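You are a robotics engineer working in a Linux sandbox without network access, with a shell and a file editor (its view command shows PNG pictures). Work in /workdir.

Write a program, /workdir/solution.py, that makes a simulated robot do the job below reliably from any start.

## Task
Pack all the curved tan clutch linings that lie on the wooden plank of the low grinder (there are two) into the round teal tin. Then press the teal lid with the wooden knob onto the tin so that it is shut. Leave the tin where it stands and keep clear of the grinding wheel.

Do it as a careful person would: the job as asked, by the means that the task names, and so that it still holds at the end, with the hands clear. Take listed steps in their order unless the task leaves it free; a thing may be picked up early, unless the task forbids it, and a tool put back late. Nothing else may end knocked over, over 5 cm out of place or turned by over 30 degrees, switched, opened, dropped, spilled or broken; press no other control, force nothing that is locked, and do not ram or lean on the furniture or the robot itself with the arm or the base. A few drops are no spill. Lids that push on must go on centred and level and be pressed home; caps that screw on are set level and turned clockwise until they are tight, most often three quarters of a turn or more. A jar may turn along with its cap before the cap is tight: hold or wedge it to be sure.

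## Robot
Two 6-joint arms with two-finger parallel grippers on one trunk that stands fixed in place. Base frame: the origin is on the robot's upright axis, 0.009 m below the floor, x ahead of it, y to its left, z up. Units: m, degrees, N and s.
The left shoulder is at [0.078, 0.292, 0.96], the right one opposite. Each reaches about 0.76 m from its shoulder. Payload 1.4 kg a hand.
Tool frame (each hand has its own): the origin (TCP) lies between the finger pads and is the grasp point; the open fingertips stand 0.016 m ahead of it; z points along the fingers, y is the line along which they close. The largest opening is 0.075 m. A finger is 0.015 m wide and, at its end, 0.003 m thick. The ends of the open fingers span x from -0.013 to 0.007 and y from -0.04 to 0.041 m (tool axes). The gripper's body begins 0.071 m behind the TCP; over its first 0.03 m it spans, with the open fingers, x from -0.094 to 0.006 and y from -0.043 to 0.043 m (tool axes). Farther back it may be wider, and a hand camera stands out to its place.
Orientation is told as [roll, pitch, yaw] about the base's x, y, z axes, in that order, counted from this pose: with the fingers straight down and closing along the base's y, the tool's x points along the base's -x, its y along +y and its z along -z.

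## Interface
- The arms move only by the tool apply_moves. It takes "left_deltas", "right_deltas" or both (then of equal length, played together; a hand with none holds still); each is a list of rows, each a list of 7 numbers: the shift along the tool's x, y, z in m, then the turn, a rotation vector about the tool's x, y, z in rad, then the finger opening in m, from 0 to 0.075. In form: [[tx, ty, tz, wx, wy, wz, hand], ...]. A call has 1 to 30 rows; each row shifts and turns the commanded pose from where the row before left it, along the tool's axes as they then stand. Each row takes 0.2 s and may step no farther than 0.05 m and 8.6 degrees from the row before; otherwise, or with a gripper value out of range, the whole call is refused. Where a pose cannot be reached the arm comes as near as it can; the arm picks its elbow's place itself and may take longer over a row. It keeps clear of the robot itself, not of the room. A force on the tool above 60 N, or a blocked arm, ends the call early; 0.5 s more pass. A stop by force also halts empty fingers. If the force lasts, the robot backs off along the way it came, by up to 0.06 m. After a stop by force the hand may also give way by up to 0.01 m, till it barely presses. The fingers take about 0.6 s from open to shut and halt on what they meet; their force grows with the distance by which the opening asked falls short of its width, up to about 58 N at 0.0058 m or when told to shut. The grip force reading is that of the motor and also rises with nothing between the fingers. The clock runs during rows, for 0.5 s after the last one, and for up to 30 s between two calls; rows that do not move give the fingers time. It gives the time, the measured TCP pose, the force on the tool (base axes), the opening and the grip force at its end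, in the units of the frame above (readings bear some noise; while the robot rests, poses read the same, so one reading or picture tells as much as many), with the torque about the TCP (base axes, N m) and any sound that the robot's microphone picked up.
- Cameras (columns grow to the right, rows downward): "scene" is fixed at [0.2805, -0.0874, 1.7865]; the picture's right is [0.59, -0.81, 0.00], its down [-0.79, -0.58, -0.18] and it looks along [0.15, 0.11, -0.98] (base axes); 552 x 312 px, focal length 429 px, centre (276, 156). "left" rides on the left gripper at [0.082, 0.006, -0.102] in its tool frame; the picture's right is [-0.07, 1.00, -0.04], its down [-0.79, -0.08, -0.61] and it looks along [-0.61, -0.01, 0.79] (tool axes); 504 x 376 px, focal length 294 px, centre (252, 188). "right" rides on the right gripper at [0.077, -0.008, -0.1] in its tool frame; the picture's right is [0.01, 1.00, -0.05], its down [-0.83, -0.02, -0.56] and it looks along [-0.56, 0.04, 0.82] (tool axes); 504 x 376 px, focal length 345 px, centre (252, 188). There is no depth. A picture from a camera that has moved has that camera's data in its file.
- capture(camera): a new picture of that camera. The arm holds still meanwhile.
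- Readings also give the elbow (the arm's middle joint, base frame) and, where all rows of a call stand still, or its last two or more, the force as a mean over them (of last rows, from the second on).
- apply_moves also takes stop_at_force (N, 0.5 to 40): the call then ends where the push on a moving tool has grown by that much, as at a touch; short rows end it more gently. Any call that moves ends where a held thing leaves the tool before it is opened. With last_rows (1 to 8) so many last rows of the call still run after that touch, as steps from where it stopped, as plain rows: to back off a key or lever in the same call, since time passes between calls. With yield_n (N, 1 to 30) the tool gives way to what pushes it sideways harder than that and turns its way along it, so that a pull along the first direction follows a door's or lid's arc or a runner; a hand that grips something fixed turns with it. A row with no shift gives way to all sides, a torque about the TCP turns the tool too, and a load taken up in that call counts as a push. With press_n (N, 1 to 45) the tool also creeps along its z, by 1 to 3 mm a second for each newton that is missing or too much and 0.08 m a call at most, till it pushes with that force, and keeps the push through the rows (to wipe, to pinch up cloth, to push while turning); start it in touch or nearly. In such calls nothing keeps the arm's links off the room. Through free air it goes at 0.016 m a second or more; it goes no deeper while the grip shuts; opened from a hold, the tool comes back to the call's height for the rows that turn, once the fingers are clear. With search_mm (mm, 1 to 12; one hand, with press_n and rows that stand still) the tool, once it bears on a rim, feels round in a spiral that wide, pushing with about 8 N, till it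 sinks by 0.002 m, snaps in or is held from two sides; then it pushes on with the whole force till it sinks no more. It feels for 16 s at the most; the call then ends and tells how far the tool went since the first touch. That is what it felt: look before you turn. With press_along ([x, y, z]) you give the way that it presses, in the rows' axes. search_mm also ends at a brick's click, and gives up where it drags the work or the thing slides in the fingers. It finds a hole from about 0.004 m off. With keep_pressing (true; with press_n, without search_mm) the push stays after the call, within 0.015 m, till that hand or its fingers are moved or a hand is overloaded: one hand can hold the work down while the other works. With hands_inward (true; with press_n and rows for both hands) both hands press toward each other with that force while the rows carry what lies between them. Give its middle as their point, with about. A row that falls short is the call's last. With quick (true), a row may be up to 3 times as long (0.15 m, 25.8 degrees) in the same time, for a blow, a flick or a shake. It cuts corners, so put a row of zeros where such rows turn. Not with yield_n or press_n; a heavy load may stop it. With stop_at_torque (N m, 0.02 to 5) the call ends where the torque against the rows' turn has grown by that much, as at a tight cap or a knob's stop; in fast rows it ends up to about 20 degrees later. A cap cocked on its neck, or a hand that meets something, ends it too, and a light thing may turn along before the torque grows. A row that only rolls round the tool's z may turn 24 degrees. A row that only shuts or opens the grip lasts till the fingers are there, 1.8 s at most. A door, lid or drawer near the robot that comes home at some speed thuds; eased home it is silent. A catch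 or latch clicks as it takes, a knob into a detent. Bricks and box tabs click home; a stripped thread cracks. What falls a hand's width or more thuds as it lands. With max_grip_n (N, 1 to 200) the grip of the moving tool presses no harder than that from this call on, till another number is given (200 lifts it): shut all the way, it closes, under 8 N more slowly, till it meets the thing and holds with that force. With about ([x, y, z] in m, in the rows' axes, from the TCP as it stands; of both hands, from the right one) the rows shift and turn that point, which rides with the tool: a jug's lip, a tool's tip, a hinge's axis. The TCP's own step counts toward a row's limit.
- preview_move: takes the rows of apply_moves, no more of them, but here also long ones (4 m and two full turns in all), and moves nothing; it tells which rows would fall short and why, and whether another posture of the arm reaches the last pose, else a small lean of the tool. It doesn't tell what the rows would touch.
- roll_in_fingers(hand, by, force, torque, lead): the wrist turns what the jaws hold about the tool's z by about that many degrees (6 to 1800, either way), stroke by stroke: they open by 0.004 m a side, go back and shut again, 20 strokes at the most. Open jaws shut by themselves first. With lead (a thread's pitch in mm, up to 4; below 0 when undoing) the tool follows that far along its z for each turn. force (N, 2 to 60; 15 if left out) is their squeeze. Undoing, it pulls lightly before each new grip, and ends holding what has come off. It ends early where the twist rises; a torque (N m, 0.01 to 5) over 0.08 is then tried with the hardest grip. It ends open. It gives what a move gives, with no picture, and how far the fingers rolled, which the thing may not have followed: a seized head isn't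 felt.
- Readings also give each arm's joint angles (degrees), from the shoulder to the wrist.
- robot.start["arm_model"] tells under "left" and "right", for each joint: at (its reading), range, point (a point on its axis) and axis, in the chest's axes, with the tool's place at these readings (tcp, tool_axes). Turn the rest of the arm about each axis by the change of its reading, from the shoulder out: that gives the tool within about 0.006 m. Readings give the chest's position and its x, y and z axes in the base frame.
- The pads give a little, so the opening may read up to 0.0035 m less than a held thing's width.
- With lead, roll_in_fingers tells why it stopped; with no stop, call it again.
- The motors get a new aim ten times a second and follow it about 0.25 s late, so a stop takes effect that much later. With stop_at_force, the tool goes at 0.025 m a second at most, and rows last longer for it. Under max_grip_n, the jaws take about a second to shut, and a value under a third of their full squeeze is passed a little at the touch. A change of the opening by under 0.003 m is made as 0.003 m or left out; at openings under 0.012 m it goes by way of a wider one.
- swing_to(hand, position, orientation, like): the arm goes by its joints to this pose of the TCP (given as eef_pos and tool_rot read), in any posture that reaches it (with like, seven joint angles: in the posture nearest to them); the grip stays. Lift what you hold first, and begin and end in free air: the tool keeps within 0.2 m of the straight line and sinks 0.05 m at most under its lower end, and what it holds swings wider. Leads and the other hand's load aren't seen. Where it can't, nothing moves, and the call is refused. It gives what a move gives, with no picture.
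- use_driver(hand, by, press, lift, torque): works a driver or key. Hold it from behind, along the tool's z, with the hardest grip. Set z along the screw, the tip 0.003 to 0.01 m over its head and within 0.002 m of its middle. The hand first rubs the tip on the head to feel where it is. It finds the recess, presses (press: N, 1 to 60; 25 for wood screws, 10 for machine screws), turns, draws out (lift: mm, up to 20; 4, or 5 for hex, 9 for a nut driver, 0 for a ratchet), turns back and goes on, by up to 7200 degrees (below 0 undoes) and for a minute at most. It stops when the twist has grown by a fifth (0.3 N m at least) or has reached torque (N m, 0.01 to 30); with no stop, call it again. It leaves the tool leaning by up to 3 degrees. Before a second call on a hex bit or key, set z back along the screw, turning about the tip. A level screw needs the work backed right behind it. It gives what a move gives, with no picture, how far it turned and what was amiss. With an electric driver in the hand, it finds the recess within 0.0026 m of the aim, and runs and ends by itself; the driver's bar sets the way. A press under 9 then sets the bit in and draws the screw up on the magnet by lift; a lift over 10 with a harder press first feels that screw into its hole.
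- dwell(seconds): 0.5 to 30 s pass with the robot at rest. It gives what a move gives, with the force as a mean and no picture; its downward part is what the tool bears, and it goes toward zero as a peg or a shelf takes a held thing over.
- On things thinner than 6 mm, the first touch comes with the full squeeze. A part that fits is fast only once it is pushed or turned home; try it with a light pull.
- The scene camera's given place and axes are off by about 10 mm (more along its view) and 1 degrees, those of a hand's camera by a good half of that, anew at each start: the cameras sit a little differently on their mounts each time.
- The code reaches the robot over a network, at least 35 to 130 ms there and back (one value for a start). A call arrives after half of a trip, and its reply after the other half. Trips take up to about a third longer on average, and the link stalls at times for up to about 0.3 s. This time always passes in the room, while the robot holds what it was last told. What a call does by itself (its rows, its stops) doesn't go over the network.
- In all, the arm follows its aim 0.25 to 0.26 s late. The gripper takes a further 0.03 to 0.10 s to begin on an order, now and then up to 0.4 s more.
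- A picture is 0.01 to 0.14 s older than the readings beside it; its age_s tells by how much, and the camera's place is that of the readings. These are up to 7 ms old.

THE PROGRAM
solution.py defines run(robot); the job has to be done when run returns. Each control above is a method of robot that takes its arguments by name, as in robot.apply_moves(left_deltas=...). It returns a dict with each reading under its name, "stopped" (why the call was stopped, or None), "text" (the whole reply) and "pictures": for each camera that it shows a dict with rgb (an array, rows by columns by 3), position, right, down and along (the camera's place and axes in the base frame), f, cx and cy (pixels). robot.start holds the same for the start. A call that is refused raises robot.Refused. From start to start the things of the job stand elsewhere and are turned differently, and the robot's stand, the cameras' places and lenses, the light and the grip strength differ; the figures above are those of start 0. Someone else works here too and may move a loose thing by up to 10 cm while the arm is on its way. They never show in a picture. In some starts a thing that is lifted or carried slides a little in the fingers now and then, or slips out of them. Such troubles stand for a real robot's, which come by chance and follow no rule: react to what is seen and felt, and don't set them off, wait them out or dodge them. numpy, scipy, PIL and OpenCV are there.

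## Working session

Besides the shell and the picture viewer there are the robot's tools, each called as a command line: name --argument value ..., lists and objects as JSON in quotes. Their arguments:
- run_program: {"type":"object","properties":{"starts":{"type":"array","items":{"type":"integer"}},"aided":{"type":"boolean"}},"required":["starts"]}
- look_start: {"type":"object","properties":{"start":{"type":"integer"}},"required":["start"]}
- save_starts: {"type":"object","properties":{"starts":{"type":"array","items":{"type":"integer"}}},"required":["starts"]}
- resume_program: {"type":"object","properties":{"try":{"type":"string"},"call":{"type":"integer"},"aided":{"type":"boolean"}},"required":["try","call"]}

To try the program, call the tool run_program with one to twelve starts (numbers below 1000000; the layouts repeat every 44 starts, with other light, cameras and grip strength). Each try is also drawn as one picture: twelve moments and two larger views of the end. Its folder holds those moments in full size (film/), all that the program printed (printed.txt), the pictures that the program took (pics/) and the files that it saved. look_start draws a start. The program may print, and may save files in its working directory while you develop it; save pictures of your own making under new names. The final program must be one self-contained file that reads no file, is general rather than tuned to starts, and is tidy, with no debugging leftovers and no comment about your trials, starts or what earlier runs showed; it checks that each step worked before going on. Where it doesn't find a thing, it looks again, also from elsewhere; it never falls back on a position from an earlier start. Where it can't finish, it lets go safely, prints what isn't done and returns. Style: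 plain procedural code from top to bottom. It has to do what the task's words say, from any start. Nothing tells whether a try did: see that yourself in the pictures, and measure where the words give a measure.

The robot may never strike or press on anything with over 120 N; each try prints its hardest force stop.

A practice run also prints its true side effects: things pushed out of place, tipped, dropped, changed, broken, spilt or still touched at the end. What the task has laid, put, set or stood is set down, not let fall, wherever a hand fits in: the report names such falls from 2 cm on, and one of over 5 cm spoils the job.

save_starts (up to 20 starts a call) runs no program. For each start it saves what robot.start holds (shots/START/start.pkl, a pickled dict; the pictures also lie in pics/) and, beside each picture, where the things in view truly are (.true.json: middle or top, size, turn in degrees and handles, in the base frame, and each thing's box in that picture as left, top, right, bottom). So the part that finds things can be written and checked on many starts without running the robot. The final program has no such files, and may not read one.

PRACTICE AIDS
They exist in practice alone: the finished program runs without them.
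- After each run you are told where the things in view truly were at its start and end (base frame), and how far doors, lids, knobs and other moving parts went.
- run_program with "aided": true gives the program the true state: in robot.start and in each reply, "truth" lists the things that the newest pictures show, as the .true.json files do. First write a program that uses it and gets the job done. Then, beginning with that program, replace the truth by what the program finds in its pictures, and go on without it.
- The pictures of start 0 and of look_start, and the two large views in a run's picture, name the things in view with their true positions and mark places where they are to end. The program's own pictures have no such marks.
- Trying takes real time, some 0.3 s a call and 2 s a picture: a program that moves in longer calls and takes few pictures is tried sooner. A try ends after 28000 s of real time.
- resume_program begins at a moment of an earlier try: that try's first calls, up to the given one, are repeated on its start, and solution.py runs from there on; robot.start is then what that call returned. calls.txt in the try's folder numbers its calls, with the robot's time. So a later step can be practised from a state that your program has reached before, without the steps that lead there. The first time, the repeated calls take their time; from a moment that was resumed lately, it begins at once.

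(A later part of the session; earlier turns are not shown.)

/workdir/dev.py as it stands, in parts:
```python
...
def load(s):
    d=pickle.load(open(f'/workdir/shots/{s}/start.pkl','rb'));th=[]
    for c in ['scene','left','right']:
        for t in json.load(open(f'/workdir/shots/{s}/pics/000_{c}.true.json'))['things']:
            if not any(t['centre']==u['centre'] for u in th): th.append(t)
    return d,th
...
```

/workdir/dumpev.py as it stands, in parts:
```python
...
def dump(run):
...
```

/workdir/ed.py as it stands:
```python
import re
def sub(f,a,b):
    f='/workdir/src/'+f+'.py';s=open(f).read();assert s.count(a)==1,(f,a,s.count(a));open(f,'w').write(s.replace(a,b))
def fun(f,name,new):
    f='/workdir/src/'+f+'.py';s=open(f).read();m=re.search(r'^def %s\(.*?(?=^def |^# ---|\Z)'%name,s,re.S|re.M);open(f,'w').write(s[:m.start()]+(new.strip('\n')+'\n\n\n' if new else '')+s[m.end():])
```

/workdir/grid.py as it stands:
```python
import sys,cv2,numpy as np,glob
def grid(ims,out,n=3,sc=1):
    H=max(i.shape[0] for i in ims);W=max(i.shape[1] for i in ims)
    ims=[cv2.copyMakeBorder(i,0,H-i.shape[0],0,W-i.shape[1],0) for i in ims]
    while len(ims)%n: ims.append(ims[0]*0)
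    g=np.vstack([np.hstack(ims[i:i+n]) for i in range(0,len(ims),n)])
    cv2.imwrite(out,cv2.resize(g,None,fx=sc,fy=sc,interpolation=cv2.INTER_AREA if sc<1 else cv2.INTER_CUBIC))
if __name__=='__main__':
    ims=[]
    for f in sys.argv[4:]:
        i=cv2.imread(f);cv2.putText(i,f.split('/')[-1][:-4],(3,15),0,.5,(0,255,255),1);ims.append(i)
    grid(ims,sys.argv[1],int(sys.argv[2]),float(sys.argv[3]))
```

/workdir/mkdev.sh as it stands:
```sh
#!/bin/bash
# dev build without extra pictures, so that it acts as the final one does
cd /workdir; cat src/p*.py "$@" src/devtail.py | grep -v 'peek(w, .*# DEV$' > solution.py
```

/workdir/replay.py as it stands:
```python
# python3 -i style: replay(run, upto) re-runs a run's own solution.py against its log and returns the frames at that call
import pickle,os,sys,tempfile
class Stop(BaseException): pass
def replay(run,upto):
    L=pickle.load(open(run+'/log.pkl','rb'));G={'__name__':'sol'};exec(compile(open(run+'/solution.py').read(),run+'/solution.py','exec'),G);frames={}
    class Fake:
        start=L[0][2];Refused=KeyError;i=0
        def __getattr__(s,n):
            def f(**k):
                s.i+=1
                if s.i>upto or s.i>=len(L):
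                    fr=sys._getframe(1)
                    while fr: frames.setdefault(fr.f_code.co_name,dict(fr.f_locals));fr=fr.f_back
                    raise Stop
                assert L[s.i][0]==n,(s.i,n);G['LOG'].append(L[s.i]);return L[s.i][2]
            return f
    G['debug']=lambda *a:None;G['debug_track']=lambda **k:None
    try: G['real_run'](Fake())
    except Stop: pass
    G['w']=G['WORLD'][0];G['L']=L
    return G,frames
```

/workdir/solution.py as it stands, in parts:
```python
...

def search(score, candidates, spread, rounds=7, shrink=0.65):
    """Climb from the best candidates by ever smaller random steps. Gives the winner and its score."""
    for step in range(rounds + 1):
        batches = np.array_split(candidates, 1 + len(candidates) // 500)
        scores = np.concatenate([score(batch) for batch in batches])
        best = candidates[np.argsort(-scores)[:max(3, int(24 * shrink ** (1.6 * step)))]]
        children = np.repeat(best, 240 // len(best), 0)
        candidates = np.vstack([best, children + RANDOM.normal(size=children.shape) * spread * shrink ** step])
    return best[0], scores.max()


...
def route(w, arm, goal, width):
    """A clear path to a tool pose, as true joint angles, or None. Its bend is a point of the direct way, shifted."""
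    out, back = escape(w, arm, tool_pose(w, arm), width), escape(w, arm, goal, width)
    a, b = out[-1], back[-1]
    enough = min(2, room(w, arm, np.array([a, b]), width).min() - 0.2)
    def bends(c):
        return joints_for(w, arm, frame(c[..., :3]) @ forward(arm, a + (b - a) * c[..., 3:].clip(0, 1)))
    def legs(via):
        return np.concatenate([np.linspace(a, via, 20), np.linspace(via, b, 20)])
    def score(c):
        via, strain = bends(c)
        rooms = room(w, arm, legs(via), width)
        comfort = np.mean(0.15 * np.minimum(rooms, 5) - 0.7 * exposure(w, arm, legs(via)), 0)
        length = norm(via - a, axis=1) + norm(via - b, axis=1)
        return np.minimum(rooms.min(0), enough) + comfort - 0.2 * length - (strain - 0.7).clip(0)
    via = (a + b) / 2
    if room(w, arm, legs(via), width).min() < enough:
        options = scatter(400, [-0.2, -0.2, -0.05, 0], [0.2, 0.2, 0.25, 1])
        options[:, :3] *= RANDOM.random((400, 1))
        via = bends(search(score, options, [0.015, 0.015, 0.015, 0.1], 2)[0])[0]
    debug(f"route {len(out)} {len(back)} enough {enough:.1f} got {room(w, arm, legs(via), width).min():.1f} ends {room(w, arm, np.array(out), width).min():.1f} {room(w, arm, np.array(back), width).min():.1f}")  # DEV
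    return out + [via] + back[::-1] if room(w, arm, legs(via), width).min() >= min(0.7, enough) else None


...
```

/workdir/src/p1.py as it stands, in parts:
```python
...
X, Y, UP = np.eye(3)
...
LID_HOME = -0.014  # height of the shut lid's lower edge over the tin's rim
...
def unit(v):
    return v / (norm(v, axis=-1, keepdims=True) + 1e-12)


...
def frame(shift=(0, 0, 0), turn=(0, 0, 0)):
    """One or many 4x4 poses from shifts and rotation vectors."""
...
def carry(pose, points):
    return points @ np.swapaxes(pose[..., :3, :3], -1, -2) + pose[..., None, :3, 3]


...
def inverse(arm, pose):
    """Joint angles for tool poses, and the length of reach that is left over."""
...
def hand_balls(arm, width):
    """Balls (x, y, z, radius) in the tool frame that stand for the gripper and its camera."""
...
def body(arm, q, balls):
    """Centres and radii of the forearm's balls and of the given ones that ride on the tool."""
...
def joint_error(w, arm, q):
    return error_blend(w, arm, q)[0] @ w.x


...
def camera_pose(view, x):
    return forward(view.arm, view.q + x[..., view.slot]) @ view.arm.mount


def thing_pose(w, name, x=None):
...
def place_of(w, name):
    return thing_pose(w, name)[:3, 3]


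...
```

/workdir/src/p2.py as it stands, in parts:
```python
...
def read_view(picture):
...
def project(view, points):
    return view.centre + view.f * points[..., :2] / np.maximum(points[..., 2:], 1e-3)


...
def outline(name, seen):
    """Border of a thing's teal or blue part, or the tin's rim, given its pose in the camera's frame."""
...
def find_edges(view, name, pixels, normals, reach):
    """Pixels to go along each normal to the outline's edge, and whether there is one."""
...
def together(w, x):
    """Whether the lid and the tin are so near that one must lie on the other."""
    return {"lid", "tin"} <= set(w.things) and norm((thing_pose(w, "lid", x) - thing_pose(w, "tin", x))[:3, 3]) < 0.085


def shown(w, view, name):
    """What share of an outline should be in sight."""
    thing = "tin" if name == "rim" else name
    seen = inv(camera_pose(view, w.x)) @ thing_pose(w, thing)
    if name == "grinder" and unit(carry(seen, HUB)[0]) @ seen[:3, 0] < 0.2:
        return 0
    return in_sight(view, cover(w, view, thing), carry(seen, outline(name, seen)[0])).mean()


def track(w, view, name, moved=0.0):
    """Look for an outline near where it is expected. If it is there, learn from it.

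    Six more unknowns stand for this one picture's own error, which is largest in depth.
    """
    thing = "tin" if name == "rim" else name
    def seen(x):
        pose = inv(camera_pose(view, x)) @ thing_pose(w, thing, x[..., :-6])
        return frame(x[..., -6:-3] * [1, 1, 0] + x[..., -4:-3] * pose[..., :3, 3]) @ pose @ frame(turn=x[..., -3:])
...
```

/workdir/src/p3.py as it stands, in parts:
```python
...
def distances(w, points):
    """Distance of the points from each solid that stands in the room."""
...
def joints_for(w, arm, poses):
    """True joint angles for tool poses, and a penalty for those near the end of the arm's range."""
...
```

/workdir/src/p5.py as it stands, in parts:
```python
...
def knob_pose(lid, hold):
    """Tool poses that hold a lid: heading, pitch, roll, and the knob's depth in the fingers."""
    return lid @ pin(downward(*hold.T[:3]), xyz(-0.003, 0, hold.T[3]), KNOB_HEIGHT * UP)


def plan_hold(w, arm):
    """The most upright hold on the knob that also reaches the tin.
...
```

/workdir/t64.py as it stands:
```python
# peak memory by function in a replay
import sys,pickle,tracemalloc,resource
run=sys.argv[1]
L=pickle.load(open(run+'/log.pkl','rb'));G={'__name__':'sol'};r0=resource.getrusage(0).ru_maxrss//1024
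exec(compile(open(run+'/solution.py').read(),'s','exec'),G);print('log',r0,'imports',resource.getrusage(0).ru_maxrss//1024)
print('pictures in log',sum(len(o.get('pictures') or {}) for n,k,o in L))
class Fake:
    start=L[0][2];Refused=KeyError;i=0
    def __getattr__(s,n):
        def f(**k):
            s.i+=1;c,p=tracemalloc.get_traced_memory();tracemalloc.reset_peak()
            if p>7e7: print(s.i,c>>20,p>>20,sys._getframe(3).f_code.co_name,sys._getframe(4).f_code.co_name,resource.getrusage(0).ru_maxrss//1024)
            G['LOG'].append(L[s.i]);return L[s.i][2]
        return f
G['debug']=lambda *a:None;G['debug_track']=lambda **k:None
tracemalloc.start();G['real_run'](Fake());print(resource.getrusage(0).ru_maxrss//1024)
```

```bash
cd /workdir && python3 - <<'EOF'
from ed import *
sub('p1','def search(score, candidates, spread, rounds=7, shrink=0.65):','def search(score, candidates, spread, rounds=7, shrink=0.65, at_once=500):')
sub('p1','len(candidates) // 500','len(candidates) // at_once')
sub('p3','[0.015, 0.015, 0.015, 0.1], 2)','[0.015, 0.015, 0.015, 0.1], 2, at_once=8)')
EOF
./mkdev.sh; sed -i "s|open(run+'/solution.py')|open('solution.py')|; s|p>7e7|p>4.5e7|" t64.py; export OMP_NUM_THREADS=1; (time python3 t64.py runs/057_start17636) > a.txt 2>&1 & python3 t64.py runs/057_start17639 > b.txt; wait; cat a.txt b.txt
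```

```text
log 47 imports 98
pictures in log 35
15 29 48 travel look_for_linings 161
17 29 66 travel reach_lining 183
20 29 45 travel reach_lining 183
22 29 45 travel reach_lining 183
24 29 45 glide reach_lining 183
27 29 53 travel lay_in_tin 183
30 29 45 glide lay_in_tin 183
34 29 47 travel tin_fill 183
37 0 45 travel look_for_linings 183
41 7 43 travel reach_lining 183
60 0 48 travel rest 183
Both linings are in the tin and its lid is pressed home.
183

real	0m58.137s
user	0m56.180s
sys	0m0.856s
log 50 imports 101
pictures in log 41
15 21 59 travel reach_lining 174
27 22 46 travel lay_in_tin 174
43 7 97 travel reach_lining 226
58 7 43 travel reach_lining 226
77 0 48 travel rest 226
Both linings are in the tin and its lid is pressed home.
226
```

```bash
cd /workdir && for d in runs/0[345]*; do s=${d##*start}; l=$((s%44)); if [ -f $d/dbg.txt ] && ( [ $l = 4 ] || [ $l = 31 ] || [ $l = 18 ] || [ $l = 10 ] ); then echo "$l $d $(grep -m1 '\] hold' $d/dbg.txt | sed 's/.*hold//')"; fi; done | sort -n; cat > t65.py <<'EOF'
import sys
from replay import replay
G,F=replay('runs/057_start22004',61);globals().update({k:v for k,v in G.items() if k[:2]!='__'})
print(place_of(w,'lid'),place_of(w,'tin'),place_of(w,'grinder'))
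for a in w.arms*3:
    p=plan_hold(w,a);P=knob_pose(thing_pose(w,'lid'),p.hold);Ps=np.array([P,frame((LID_HOME-.005)*UP)@p.on_rim]);q,sp=inverse(a,Ps);rd=q-joint_error(w,a,a.q)
    C,rad=body(a,q,hand_balls(a,.045));D={k[:3]:((v-rad).min(1)*1000).round().tolist() for k,v in distances(w,C).items()}
    print(a.hand,p.hold.round(2),round(p.quality,2),'spare',sp,'slack',np.minimum(rd-a.limits[0],a.limits[1]-rd).min(1).round(2),joints_for(w,a,Ps)[1].round(2),D)
EOF
OMP_NUM_THREADS=1 python3 t65.py
```

```text
4 runs/032_start4580  left [-0.4468  1.0974 -0.0222  0.0082 -0.1174] -0.03
4 runs/033_start4580 
4 runs/036_start4580  left [-0.466   1.0593 -0.009   0.0065 -0.098 ] 0.45
4 runs/039_start4580  left [-0.4685  1.075  -0.0111  0.0068 -0.0844] 0.40
4 runs/041_start8804  left [-0.451   1.1597 -0.0208  0.0108 -0.1242] -1.77
4 runs/044_start13204  left [-0.4841  1.1312 -0.014   0.0086 -0.0994] -0.44
4 runs/057_start22004  left [-0.4572  1.1295 -0.0221  0.0086 -0.1192 -0.0002] -2.26
10 runs/031_start142  left [-0.5357  1.0656 -0.0019  0.006  -0.0885] 0.56
10 runs/039_start4850  left [-0.5974  1.0738 -0.0004  0.006  -0.0177] 0.51
10 runs/041_start8810 
10 runs/042_start8810  right [ 0.7627  0.9216 -0.0077  0.006  -0.2122] 0.58
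10 runs/057_start22010  left [-0.571   1.0645 -0.0001  0.0058 -0.0528  0.0005] 0.64
18 runs/031_start150  left [-0.6254  1.0965 -0.0002  0.0058 -0.0006] 0.74
18 runs/039_start5210  left [-0.6281  1.0824  0.0002  0.0061 -0.0088] 0.63
18 runs/041_start8818  left [-0.613   1.0895 -0.0003  0.0058 -0.0187] 0.58
18 runs/057_start22018 
31 runs/036_start5795  right [ 0.7199  0.9382 -0.0215  0.0066 -0.2462] -0.32
31 runs/043_start13231  right [ 0.7087  0.9353 -0.0001  0.0063 -0.261 ] 0.27
31 runs/056_start17631  right [ 0.8056  0.9487 -0.0141  0.0062 -0.3418  0.0004] 0.20
[ 0.6772 -0.0123  0.5478] [ 0.5637 -0.041   0.5477] [ 0.6156 -0.1701  0.5478]
left [-0.46  1.16 -0.02  0.01 -0.08  0.  ] -2.04 spare [0.0016 0.0897] slack [0.11 0.59] [1.46 0.  ] {'gri': [88.0, 83.0], 'pla': [29.0, 59.0], 'lid': [6.0, 63.0], 'tin': [5.0, 9.0]}
right [ 0.54  1.04 -0.02  0.01 -0.05  0.  ] -2.44 spare [0.003  0.1201] slack [0.17 0.65] [0.8 0. ] {'gri': [32.0, 47.0], 'pla': [-7.0, 57.0], 'lid': [6.0, 72.0], 'tin': [-3.0, 9.0]}
left [-0.46  1.13 -0.02  0.01 -0.12  0.  ] -2.26 spare [-0.0014  0.087 ] slack [0.05 0.6 ] [2.71 0.  ] {'gri': [88.0, 82.0], 'pla': [28.0, 59.0], 'lid': [6.0, 61.0], 'tin': [6.0, 9.0]}
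right [ 0.58  1.05 -0.03  0.01 -0.06  0.  ] -2.45 spare [0.003  0.1205] slack [0.17 0.64] [0.8 0. ] {'gri': [29.0, 47.0], 'pla': [-7.0, 56.0], 'lid': [5.0, 72.0], 'tin': [2.0, 8.0]}
left [-0.46  1.13 -0.02  0.01 -0.13  0.  ] -2.26 spare [-0.0019  0.0865] slack [0.05 0.6 ] [2.86 0.  ] {'gri': [88.0, 82.0], 'pla': [28.0, 58.0], 'lid': [6.0, 60.0], 'tin': [6.0, 8.0]}
right [ 0.58  1.05 -0.03  0.01 -0.07  0.01] -2.45 spare [0.003  0.1204] slack [0.16 0.63] [0.8 0. ] {'gri': [28.0, 47.0], 'pla': [-8.0, 55.0], 'lid': [5.0, 71.0], 'tin': [1.0, 8.0]}
```

```bash
cd /workdir && d=runs/057_start22010; grep -A60 'knob width' $d/dbg.txt | grep -v 'glide\|route' | cut -c1-150; python3 grid.py g.png 3 1 $(ls $d/v*.jpg | tail -13 | head -6)
```

```text
[85 t=194] knob width 0.02
[89 t=206] look left ['grinder', 'lid', 'tin'] hand shift [-0.2  0.9 -1.2] grinder:1.00/17/0.12 tin:0.80/28/0.27 lid:0.59/64/0.54
[90 t=206] look right ['lid', 'tin'] hand shift [ 2.4 -0.5  1.6] tin:0.59/64/0.26 lid:0.57/61/0.24
[90 t=206]   fit [-7.4  4.7 31.9] tilt [-4.5  3. ]
[92 t=209] look left ['lid', 'tin'] hand shift [ 0.2 -0.7  0.8] tin:0.78/34/0.38 lid:0.63/62/0.37
[93 t=209] look right ['lid', 'tin'] hand shift [-0.1  0.2  0. ] tin:0.58/64/0.28 lid:0.72/60/0.36
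[93 t=209]   fit [-5.   2.2 15.3] tilt [-4.9  3.5]
[93 t=209] STROKE
[95 t=212] look left ['grinder', 'lid'] hand shift [-0.9 -1.2 -0.1] grinder:1.00/21/0.27 lid:0.56/47/0.62
[96 t=212] look right ['tin'] hand shift [-0.  -0.   0.1] tin:0.57/35/0.20 lid:0.12/48/1.68 lid:0.11/48/1.77
[98 t=216] look left ['grinder', 'lid'] hand shift [-0.  -0.1 -0. ] grinder:1.00/21/0.18 lid:0.71/45/0.53
[99 t=216] look right ['grinder', 'lid', 'tin'] hand shift [ 0.5 -0.7  0.3] grinder:0.68/40/0.13 tin:0.83/35/0.18 lid:0.33/52/0.91
[99 t=216]   fit [ 1.  -1.2 -8.3] tilt [-6.5  4.9]
[101 t=218] look left ['grinder', 'lid', 'tin'] hand shift [-0.   0.2 -0.6] grinder:1.00/14/0.18 tin:0.68/33/0.40 lid:0.47/61/0.56
[102 t=218] look right ['grinder', 'lid', 'tin'] hand shift [-0.5 -0.   0.2] grinder:0.68/40/0.20 tin:0.79/64/0.29 lid:0.72/60/0.26
[102 t=218]   fit [ 1.  -1.1 15.8] tilt [-1.8  1.4]
[105 t=221] look left ['grinder', 'lid', 'tin'] hand shift [ 0.1 -0.5  0.6] grinder:1.00/14/0.15 tin:0.78/34/0.22 lid:0.52/62/0.41
[106 t=221] look right ['grinder', 'lid', 'tin'] hand shift [-0.1 -0.   0.1] grinder:0.68/40/0.18 tin:0.83/62/0.45 lid:0.71/61/0.17
[106 t=221]   fit [-5.4  2.9 13.7] tilt [-3.8  2.9]
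[106 t=221] STROKE
[108 t=224] look left ['grinder', 'lid'] hand shift [-0.2 -0.3  0. ] grinder:1.00/20/0.11 lid:0.59/49/0.49
[109 t=224] look right ['grinder', 'lid', 'tin'] hand shift [-0.1 -0.1 -0. ] grinder:0.68/40/0.16 tin:0.87/34/0.21 lid:0.35/50/0.56
[109 t=224]   fit [ 1.3 -0.4 -9.7] tilt [-5.   3.7]
[111 t=227] look left ['grinder', 'lid'] hand shift [ 0.3  0.6 -0.3] grinder:1.00/19/0.18 lid:0.75/42/0.29
[112 t=227] look right ['grinder', 'lid', 'tin'] hand shift [ 0. -0.  0.] grinder:0.68/40/0.17 tin:0.87/35/0.22 lid:0.32/45/0.93
[112 t=227]   fit [ 0.7 -0.  -5.8] tilt [-1.3  1. ]
[112 t=227]   fit [ 0.7 -0.  -5.8] tilt [-1.3  1. ]
[113 t=230] press 5 moved [-1.1  0.8 -2.3] F [1.1, -0.9, -0.3]
[114 t=232] press 10 moved [-2.6  2.5 -5. ] F [5.6, -3.1, 1.2]
[115 t=234] press 15 moved [-5.8  4.5 -9.4] F [0.6, -0.5, 9.3]
[116 t=237] HEARD snap
[116 t=237] press 20 moved [ -8.1   6.1 -13.2] F [0.2, 0.4, 14.6]
[123 t=250] look right ['grinder', 'lid', 'tin'] hand shift [-0.6  0.   0.1] grinder:0.55/32/0.18 tin:0.87/34/0.17 lid:0.76/59/0.20
[123 t=250]   fit [ -0.2   0.1 -13.2] tilt [-0.6 -0.6]
[124 t=254] end real 508 s
```

View /workdir/g.png

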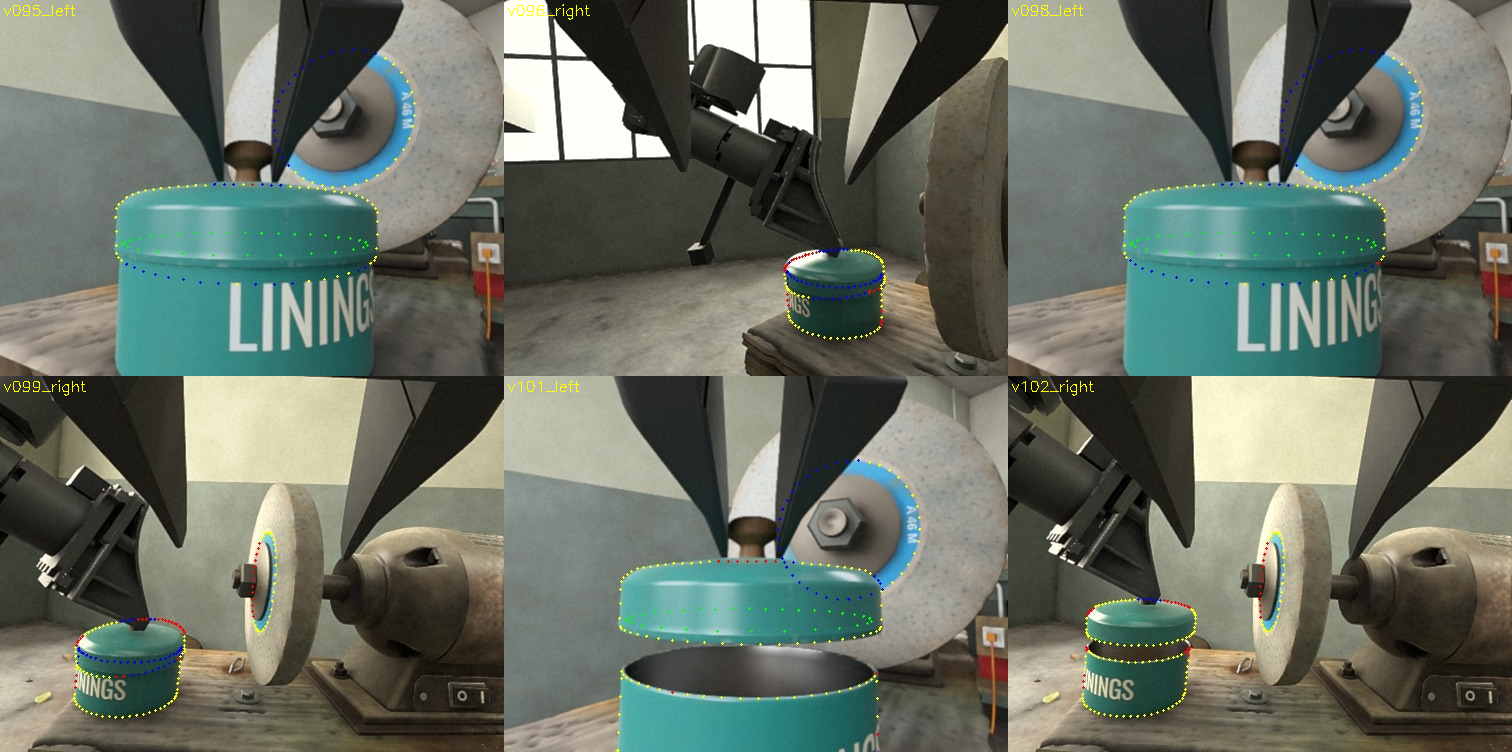

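```bash
cd /workdir && cat > t66.py <<'EOF'
# collect lid tracks of runs by replay with the current code
import sys,pickle,glob,numpy as np
out=[]
for run in sorted(glob.glob('runs/05[67]*'))[int(sys.argv[1])::2]:
    try: L=pickle.load(open(run+'/log.pkl','rb'))
    except Exception: continue
    G={'__name__':'sol'};exec(compile(open('solution.py').read(),'s','exec'),G)
    class Fake:
        start=L[0][2];Refused=KeyError;i=0
        def __getattr__(s,n):
            def f(**k):
                s.i+=1;assert L[s.i][0]==n;G['LOG'].append(L[s.i]);return L[s.i][2]
            return f
    R=Fake()
    def dt(**k):
        if k['name']=='lid':
            w=k['w'];v=k['view'];h=w.things['lid'].holder
            out.append(dict(run=run[-5:],i=R.i,pic=L[R.i][2]['pictures'][v.arm.hand],seen=k['seen'](k['x']),err=k['x'][-6:],visible=k['visible'],share=k['share'],kind='free' if not h else 'own' if h is v.arm else 'watch',
              h=(G['place_of'](w,'lid')-G['place_of'](w,'tin'))[2]-.05 if 'tin' in w.things else -.05))
    G['debug']=lambda *a:None;G['debug_track']=dt
    try: G['real_run'](R)
    except Exception as e: print(run,'diverged',R.i)
pickle.dump(out,open(f'lidtracks{sys.argv[1]}.pkl','wb'))
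EOF
export OMP_NUM_THREADS=1; (python3 t66.py 0 & python3 t66.py 1; wait); ls -la lidtracks*
```

```text
Both linings are in the tin and its lid is pressed home.
Both linings are in the tin and its lid is pressed home.
Both linings are in the tin and its lid is pressed home.
Both linings are in the tin and its lid is pressed home.
Both linings are in the tin and its lid is pressed home.
Both linings are in the tin and its lid is pressed home.
Both linings are in the tin and its lid is pressed home.
Both linings are in the tin and its lid is pressed home.
Both linings are in the tin and its lid is pressed home.
Both linings are in the tin and its lid is pressed home.
Both linings are in the tin and its lid is pressed home.
Both linings are in the tin and its lid is pressed home.
Not done: a lining cannot be reached without touching the wheel. 1 of 2 linings are packed and the tin is not shut.
Both linings are in the tin and its lid is pressed home.
Both linings are in the tin and its lid is pressed home.
Both linings are in the tin and its lid is pressed home.
Both linings are in the tin and its lid is pressed home.
Both linings are in the tin and its lid is pressed home.
Both linings are in the tin and its lid is pressed home.
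Both linings are in the tin and its lid is pressed home.
Both linings are in the tin and its lid is pressed home.
Both linings are in the tin and its lid is pressed home.
Both linings are in the tin and its lid is pressed home.
-rw-r--r-- 1 agent agent 152572451 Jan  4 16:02 lidtracks0.pkl
-rw-r--r-- 1 agent agent 148017786 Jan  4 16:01 lidtracks1.pkl
```

```bash
cd /workdir && cat > t67.py <<'EOF'
from dev import *
import warnings;warnings.simplefilter('ignore')
T=sum([pickle.load(open(f'lidtracks{i}.pkl','rb')) for i in (0,1)],[])
groups={}
for t in T:
    v=read_view(t['pic']);S=t['seen'];eye=inv(S)[:3,3];el=np.degrees(np.arcsin(unit(eye-.02*UP)[2]))
    p,o=outline('lid',S);px=project(v,carry(S,p));d=project(v,carry(S,p+1e-4*o))-px;n=unit(d);g,f=find_edges(v,'lid',px,n,5)
    mm=np.where(f&t['visible'],g/norm(d,axis=1)*.1,np.nan)
    on=-.03<t['h']<0
    groups.setdefault((t['kind'],'on' if on else 'off',int(np.digitize(el,[12,30]))),[]).append(np.r_[mm,t['err'][2]*100])
cuts=[0,4,10,14,20,24,27,30,32,35,39,44,52,57,61,64,66,67]
print('bottom x5 | walls x2 | crest x9 | scale%')
for k in sorted(groups):
    a=np.array(groups[k]);print(k,len(a),' '.join(f"{np.nanmedian(a[:,i:j]):5.2f}"+(' |' if j in(24,30,66) else '') for i,j in zip(cuts,cuts[1:])))
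ims=[]
for t in T:
    if t['run']=='22010' and t['i'] in (98,99,109,112):
        v=read_view(t['pic']);S=t['seen'];p,o=outline('lid',S);px=project(v,carry(S,p));c=px.mean(0);s=np.ptp(px[:,0])*1.15;k=700/s
        M=np.array([[-k,0,350+k*c[0]],[0,-k,200+k*c[1]]]);im=cv2.warpAffine(t['pic']['rgb'][...,::-1],M,(700,420),flags=cv2.INTER_CUBIC)
        for q in px@M[:,:2].T+M[:,2]: cv2.circle(im,tuple(q.round().astype(int).tolist()),2,(0,255,255),-1)
        ims.append(im)
from grid import grid;grid(ims,'g.png',2)
EOF
OMP_NUM_THREADS=1 python3 t67.py
```

```text
bottom x5 | walls x2 | crest x9 | scale%
('free', 'off', 0) 33  0.05  0.00  0.00  0.00  0.00 |  0.00 -0.06 |  0.00 -0.07  0.21  0.21  0.62  0.34  0.17 -0.08 -0.13 | -0.08
('free', 'off', 1) 103  0.00  0.00  0.00  0.00  0.07 | -0.06  0.00 |  0.07 -0.08  0.00  0.12  0.10  0.00  0.00  0.00  0.00 | -0.03
('free', 'off', 2) 220  0.00  0.00  0.00  0.00  0.00 |  0.00  0.00 |  0.04  0.00  0.00  0.00  0.00  0.00  0.00  0.00  0.00 | -0.01
('free', 'on', 1) 22 -0.19  0.18  0.38 -0.31  0.00 | -0.17 -0.20 |  0.38  0.00 -0.20  0.00  0.00  0.00  0.00  0.00  0.00 |  0.09
('own', 'off', 0) 32  0.11  0.05 -0.04  0.00  0.06 | -0.07 -0.07 | -0.14 -0.22  0.00  0.13  0.70  0.24  0.08 -0.14 -0.13 | -0.00
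('own', 'off', 1) 14  0.00  0.05  0.00 -0.05  0.03 |  0.07 -0.06 |  0.00 -0.09  0.00  0.00 -0.24  0.11  0.00 -0.08  0.00 |  0.01
('own', 'on', 0) 21  0.04   nan -0.10  0.22 -0.06 |  0.00  0.00 | -0.06 -0.07  0.08  0.00  0.19  0.06  0.00  0.00  0.00 |  0.05
('own', 'on', 1) 7  0.00   nan  0.03  0.11 -0.13 | -0.07 -0.07 |  0.04 -0.09  0.09 -0.11 -2.35  0.00  0.09 -0.08  0.00 |  0.01
('own', 'on', 2) 1 -0.36   nan  0.12  0.09 -0.67 | -0.37 -0.17 | -0.53  0.17  0.10 -0.11   nan -0.23  0.31  0.55 -0.08 | -0.00
('watch', 'off', 0) 26 -0.19  0.00  0.00  0.17  0.00 |  0.00  0.00 | -0.36 -0.38  0.21  0.22  0.00  0.23  0.22  0.00  0.21 |  0.01
('watch', 'off', 1) 20 -0.31  0.00  0.00  0.17  0.16 | -0.17  0.16 | -0.20 -0.22  0.00  0.22  0.22  0.00  0.00  0.21  0.17 |  0.07
('watch', 'on', 1) 31 -0.20  1.42  0.30  0.16  0.00 | -0.19 -0.34 | -0.20 -0.40 -0.41  0.21  0.22  0.21  1.06  0.42  0.00 |  0.09
```

View /workdir/g.png

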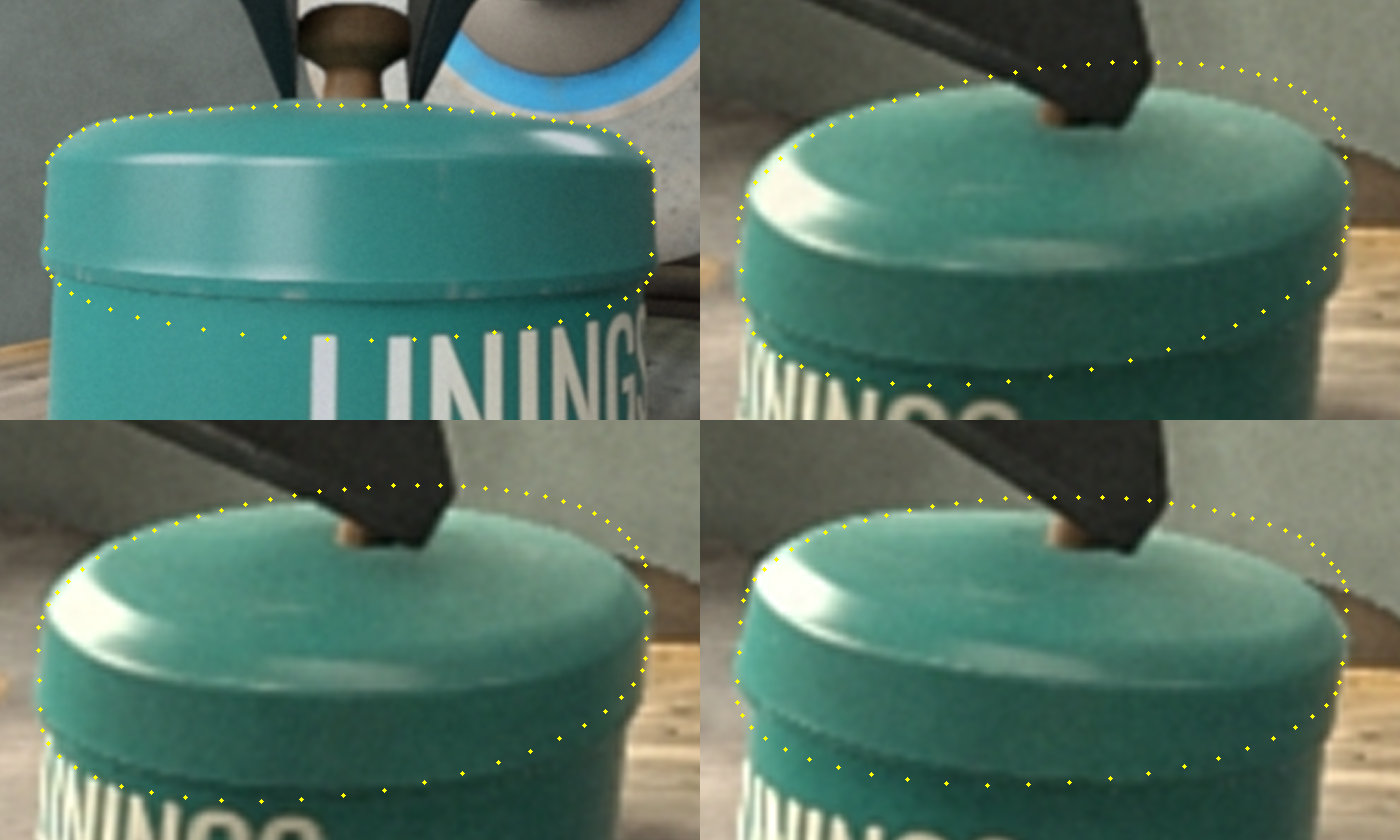

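```bash
cd /workdir && export OMP_NUM_THREADS=1; A=$(ls runs | grep '^056' | grep -v 17625); B=$(ls runs | grep '^057' | grep -v 22018); (python3 t60.py 3 $A > a0.txt &  python3 t60.py 3 $B > b0.txt; wait)
python3 - <<'EOF'
from ed import *
sub('p2','''def track(w, view, name, moved=0.0):''','''def without_lettering(w, view):
    """The view with the tin's wall all teal, so that its white letters do not pass for the lid's edge."""
    seen = inv(camera_pose(view, w.x)) @ thing_pose(w, "tin")
    foot = outline("tin", seen)[0][:24]
    wall = carry(seen, np.vstack([foot + 0.005 * UP, foot[::-1] + 0.04 * UP]))
    teal = view.teal.copy()
    if wall[:, 2].min() > 0.01:
        cv2.fillPoly(teal, [np.int32(project(view, wall).round())], 1)
    return Record(**dict(vars(view), teal=teal))


def track(w, view, name, moved=0.0):''')
sub('p2','''    thing = "tin" if name == "rim" else name
    def seen(x):''','''    thing = "tin" if name == "rim" else name
    if name == "lid" and together(w, w.x):
        view = without_lettering(w, view)
    def seen(x):''')
EOF
(python3 t60.py 3 $A > a.txt &  python3 t60.py 3 $B > b.txt; wait); paste -d'>' <(cat a0.txt b0.txt | awk -F'|' '{print substr($1,1,5),$5,$6}') <(cat a.txt b.txt | awk -F'|' '{print $5,$6}')
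```

```text
Still running in the background as job /tmp/bash_jobs.1000/34a70e7b69e0 (pid 16356).
```

```bash
cat /tmp/bash_jobs.1000/34a70e7b69e0/std{out,err}
```

```text
17617  80l 0.31   81r 0.71 [ -1. -0.4 -12.9] [-1.8 -1.2]> 80l 0.83   81r 0.85 [ 0.3 -0.2 -12.2] [ 0.9 -0.3]
17624  109l 0.58   110r 0.44 [ -0.7 -1.1 -11.7] [-2.1 0.8]> 109l 0.90   110r 0.56 [ -0.2 -0.8 -11.2] [-0.3 0.3]
17626  78l 0.76   79r 0.14 0.17 [ -0.1 -0.2 -10.2] [-1.7 1.3]> 78l 0.72   79r 0.23 [ 0.4 0. -10. ] [-1.4 1.2]
17627  77l 0.93   78r 0.55 [ -0.6 -1.2 -11.5] [-0. 0.5]> 77l 0.89   78r 0.65 [ -0.4 -0.9 -11.3] [0.3 0.5]
17628  82l 0.95   83r 0.64 [ -0.3 0.1 -11.1] [0.2 0.3]> 82l 0.91   83r 0.75 [ -0.3 -0.2 -11.2] [0. 0.1]
17629  81l 0.62   82r 0.57 [ -0.9 -1.5 -11.6] [-2.5 0.8]> 81l 0.92   82r 0.70 [ -0.5 -0.9 -10.8] [-0.8 0. ]
17630  80l 0.61   81r 0.44 [ -0.5 0.7 -11.6] [-1.1 0.9]> 80l 0.89   81r 0.80 [ 0.6 0.6 -11.6] [-0. 0.3]
17631  81r 0.43   82l 0.93 [ 0.6 -0.7 -8.2] [-0.2 0.6]> 81r 0.39   82l 0.94 [ 0.5 -0.3 -8.1] [-0.2 0.5]
17632  81l 0.81   82r 0.68 [-1.4 -0.9 -8.7] [-1.1 0.8]> 81l 0.83   82r 0.68 [-1.5 -1.1 -8.6] [-1.1 0.7]
17633  96l 0.83   97r 0.78 [-0.2 -0.1 -8.6] [-0.2 0.1]> 96l 0.87   97r 0.72 [ 0.1 0. -8.5] [-0.1 0.1]
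17634  86l 0.89   87r 0.63 [-0.1 -0. -8.9] [-0.2 0.3]> 86l 0.92   87r 0.63 [-0. 0. -8.9] [-0.4 0.2]
17635  103l 0.57   104r 0.33 [ -1.6 -3.3 -10.8] [-3.1 3.2]> 103l 0.63   104r 0.54 [ -1.3 -2.1 -10.4] [-2.2 2.7]
17636  83l 0.93   84r 0.53 [ 0.3 -0.6 -9.3] [-0.5 0.3]> 83l 0.91   84r 0.59 [ 0.2 -0.8 -9.3] [-0.6 0.2]
17637  84l 0.72   85r 0.66 [-0.3 -0.7 -9.8] [-0. 0.3]> 84l 0.73   85r 0.63 [-0.3 -0.8 -9.8] [-0. 0.3]
17639  95l 0.42   96r 0.40 [ 0.5 -0.8 -10.5] [-3.2 3.3]> 95l 0.77   96r 0.63 [ 0.5 -0.5 -9.4] [-1.8 1.2]
17640  79l 0.76   80r 0.47 [ 0.7 -0.4 -11.3] [-2.7 1.6]> 79l 0.89   80r 0.63 [ 0.8 -0.1 -9.7] [-0.3 0.4]
17641  78l 0.88   79r 0.25 [ 0.1 -0.1 -11.6] [-2.4 1.8]> 78l 0.83   79r 0.49 [ -0.1 0. -11.5] [-1.8 1.4]
17642  83l 0.70   84r 0.55 [ 0.5 -0.2 -8.7] [-0.8 1.1]> 83l 0.73   84r 0.51 [ 0.3 -0.6 -8.9] [-1.1 0.8]
17643  90l 0.70   91r 0.69 [ -0.3 -0.7 -11.4] [-0. 0.1]> 90l 0.76   91r 0.80 [ -0.3 -0.7 -11.4] [-0. 0.1]
22004  82l 0.81   83r 0.66 [ 1.7 1.5 -13. ] [ 1.3 -0.5]> 82l 0.77   83r 0.67 [ 1.7 1.3 -13.1] [ 1.3 -0.7]
22005  81l 0.74   82r 0.38 [ 1.8 -0.4 -10.3] [-5.8 4.1]> 81l 0.64   82r 0.84 [ 1. 0.2 -12.3] [ 0.9 -0.6]
22010  95l 0.33   96r 0.61 [ 0.2 -1.5 -11.4] [-3.7 0.7]> 95l 0.62   96r 0.55 [ 0.4 -0.2 -10.3] [ 1. -0.9]
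```

```bash
cd /workdir && rm lidtracks*.pkl; ./mkdev.sh
```

```text
(no output)
```

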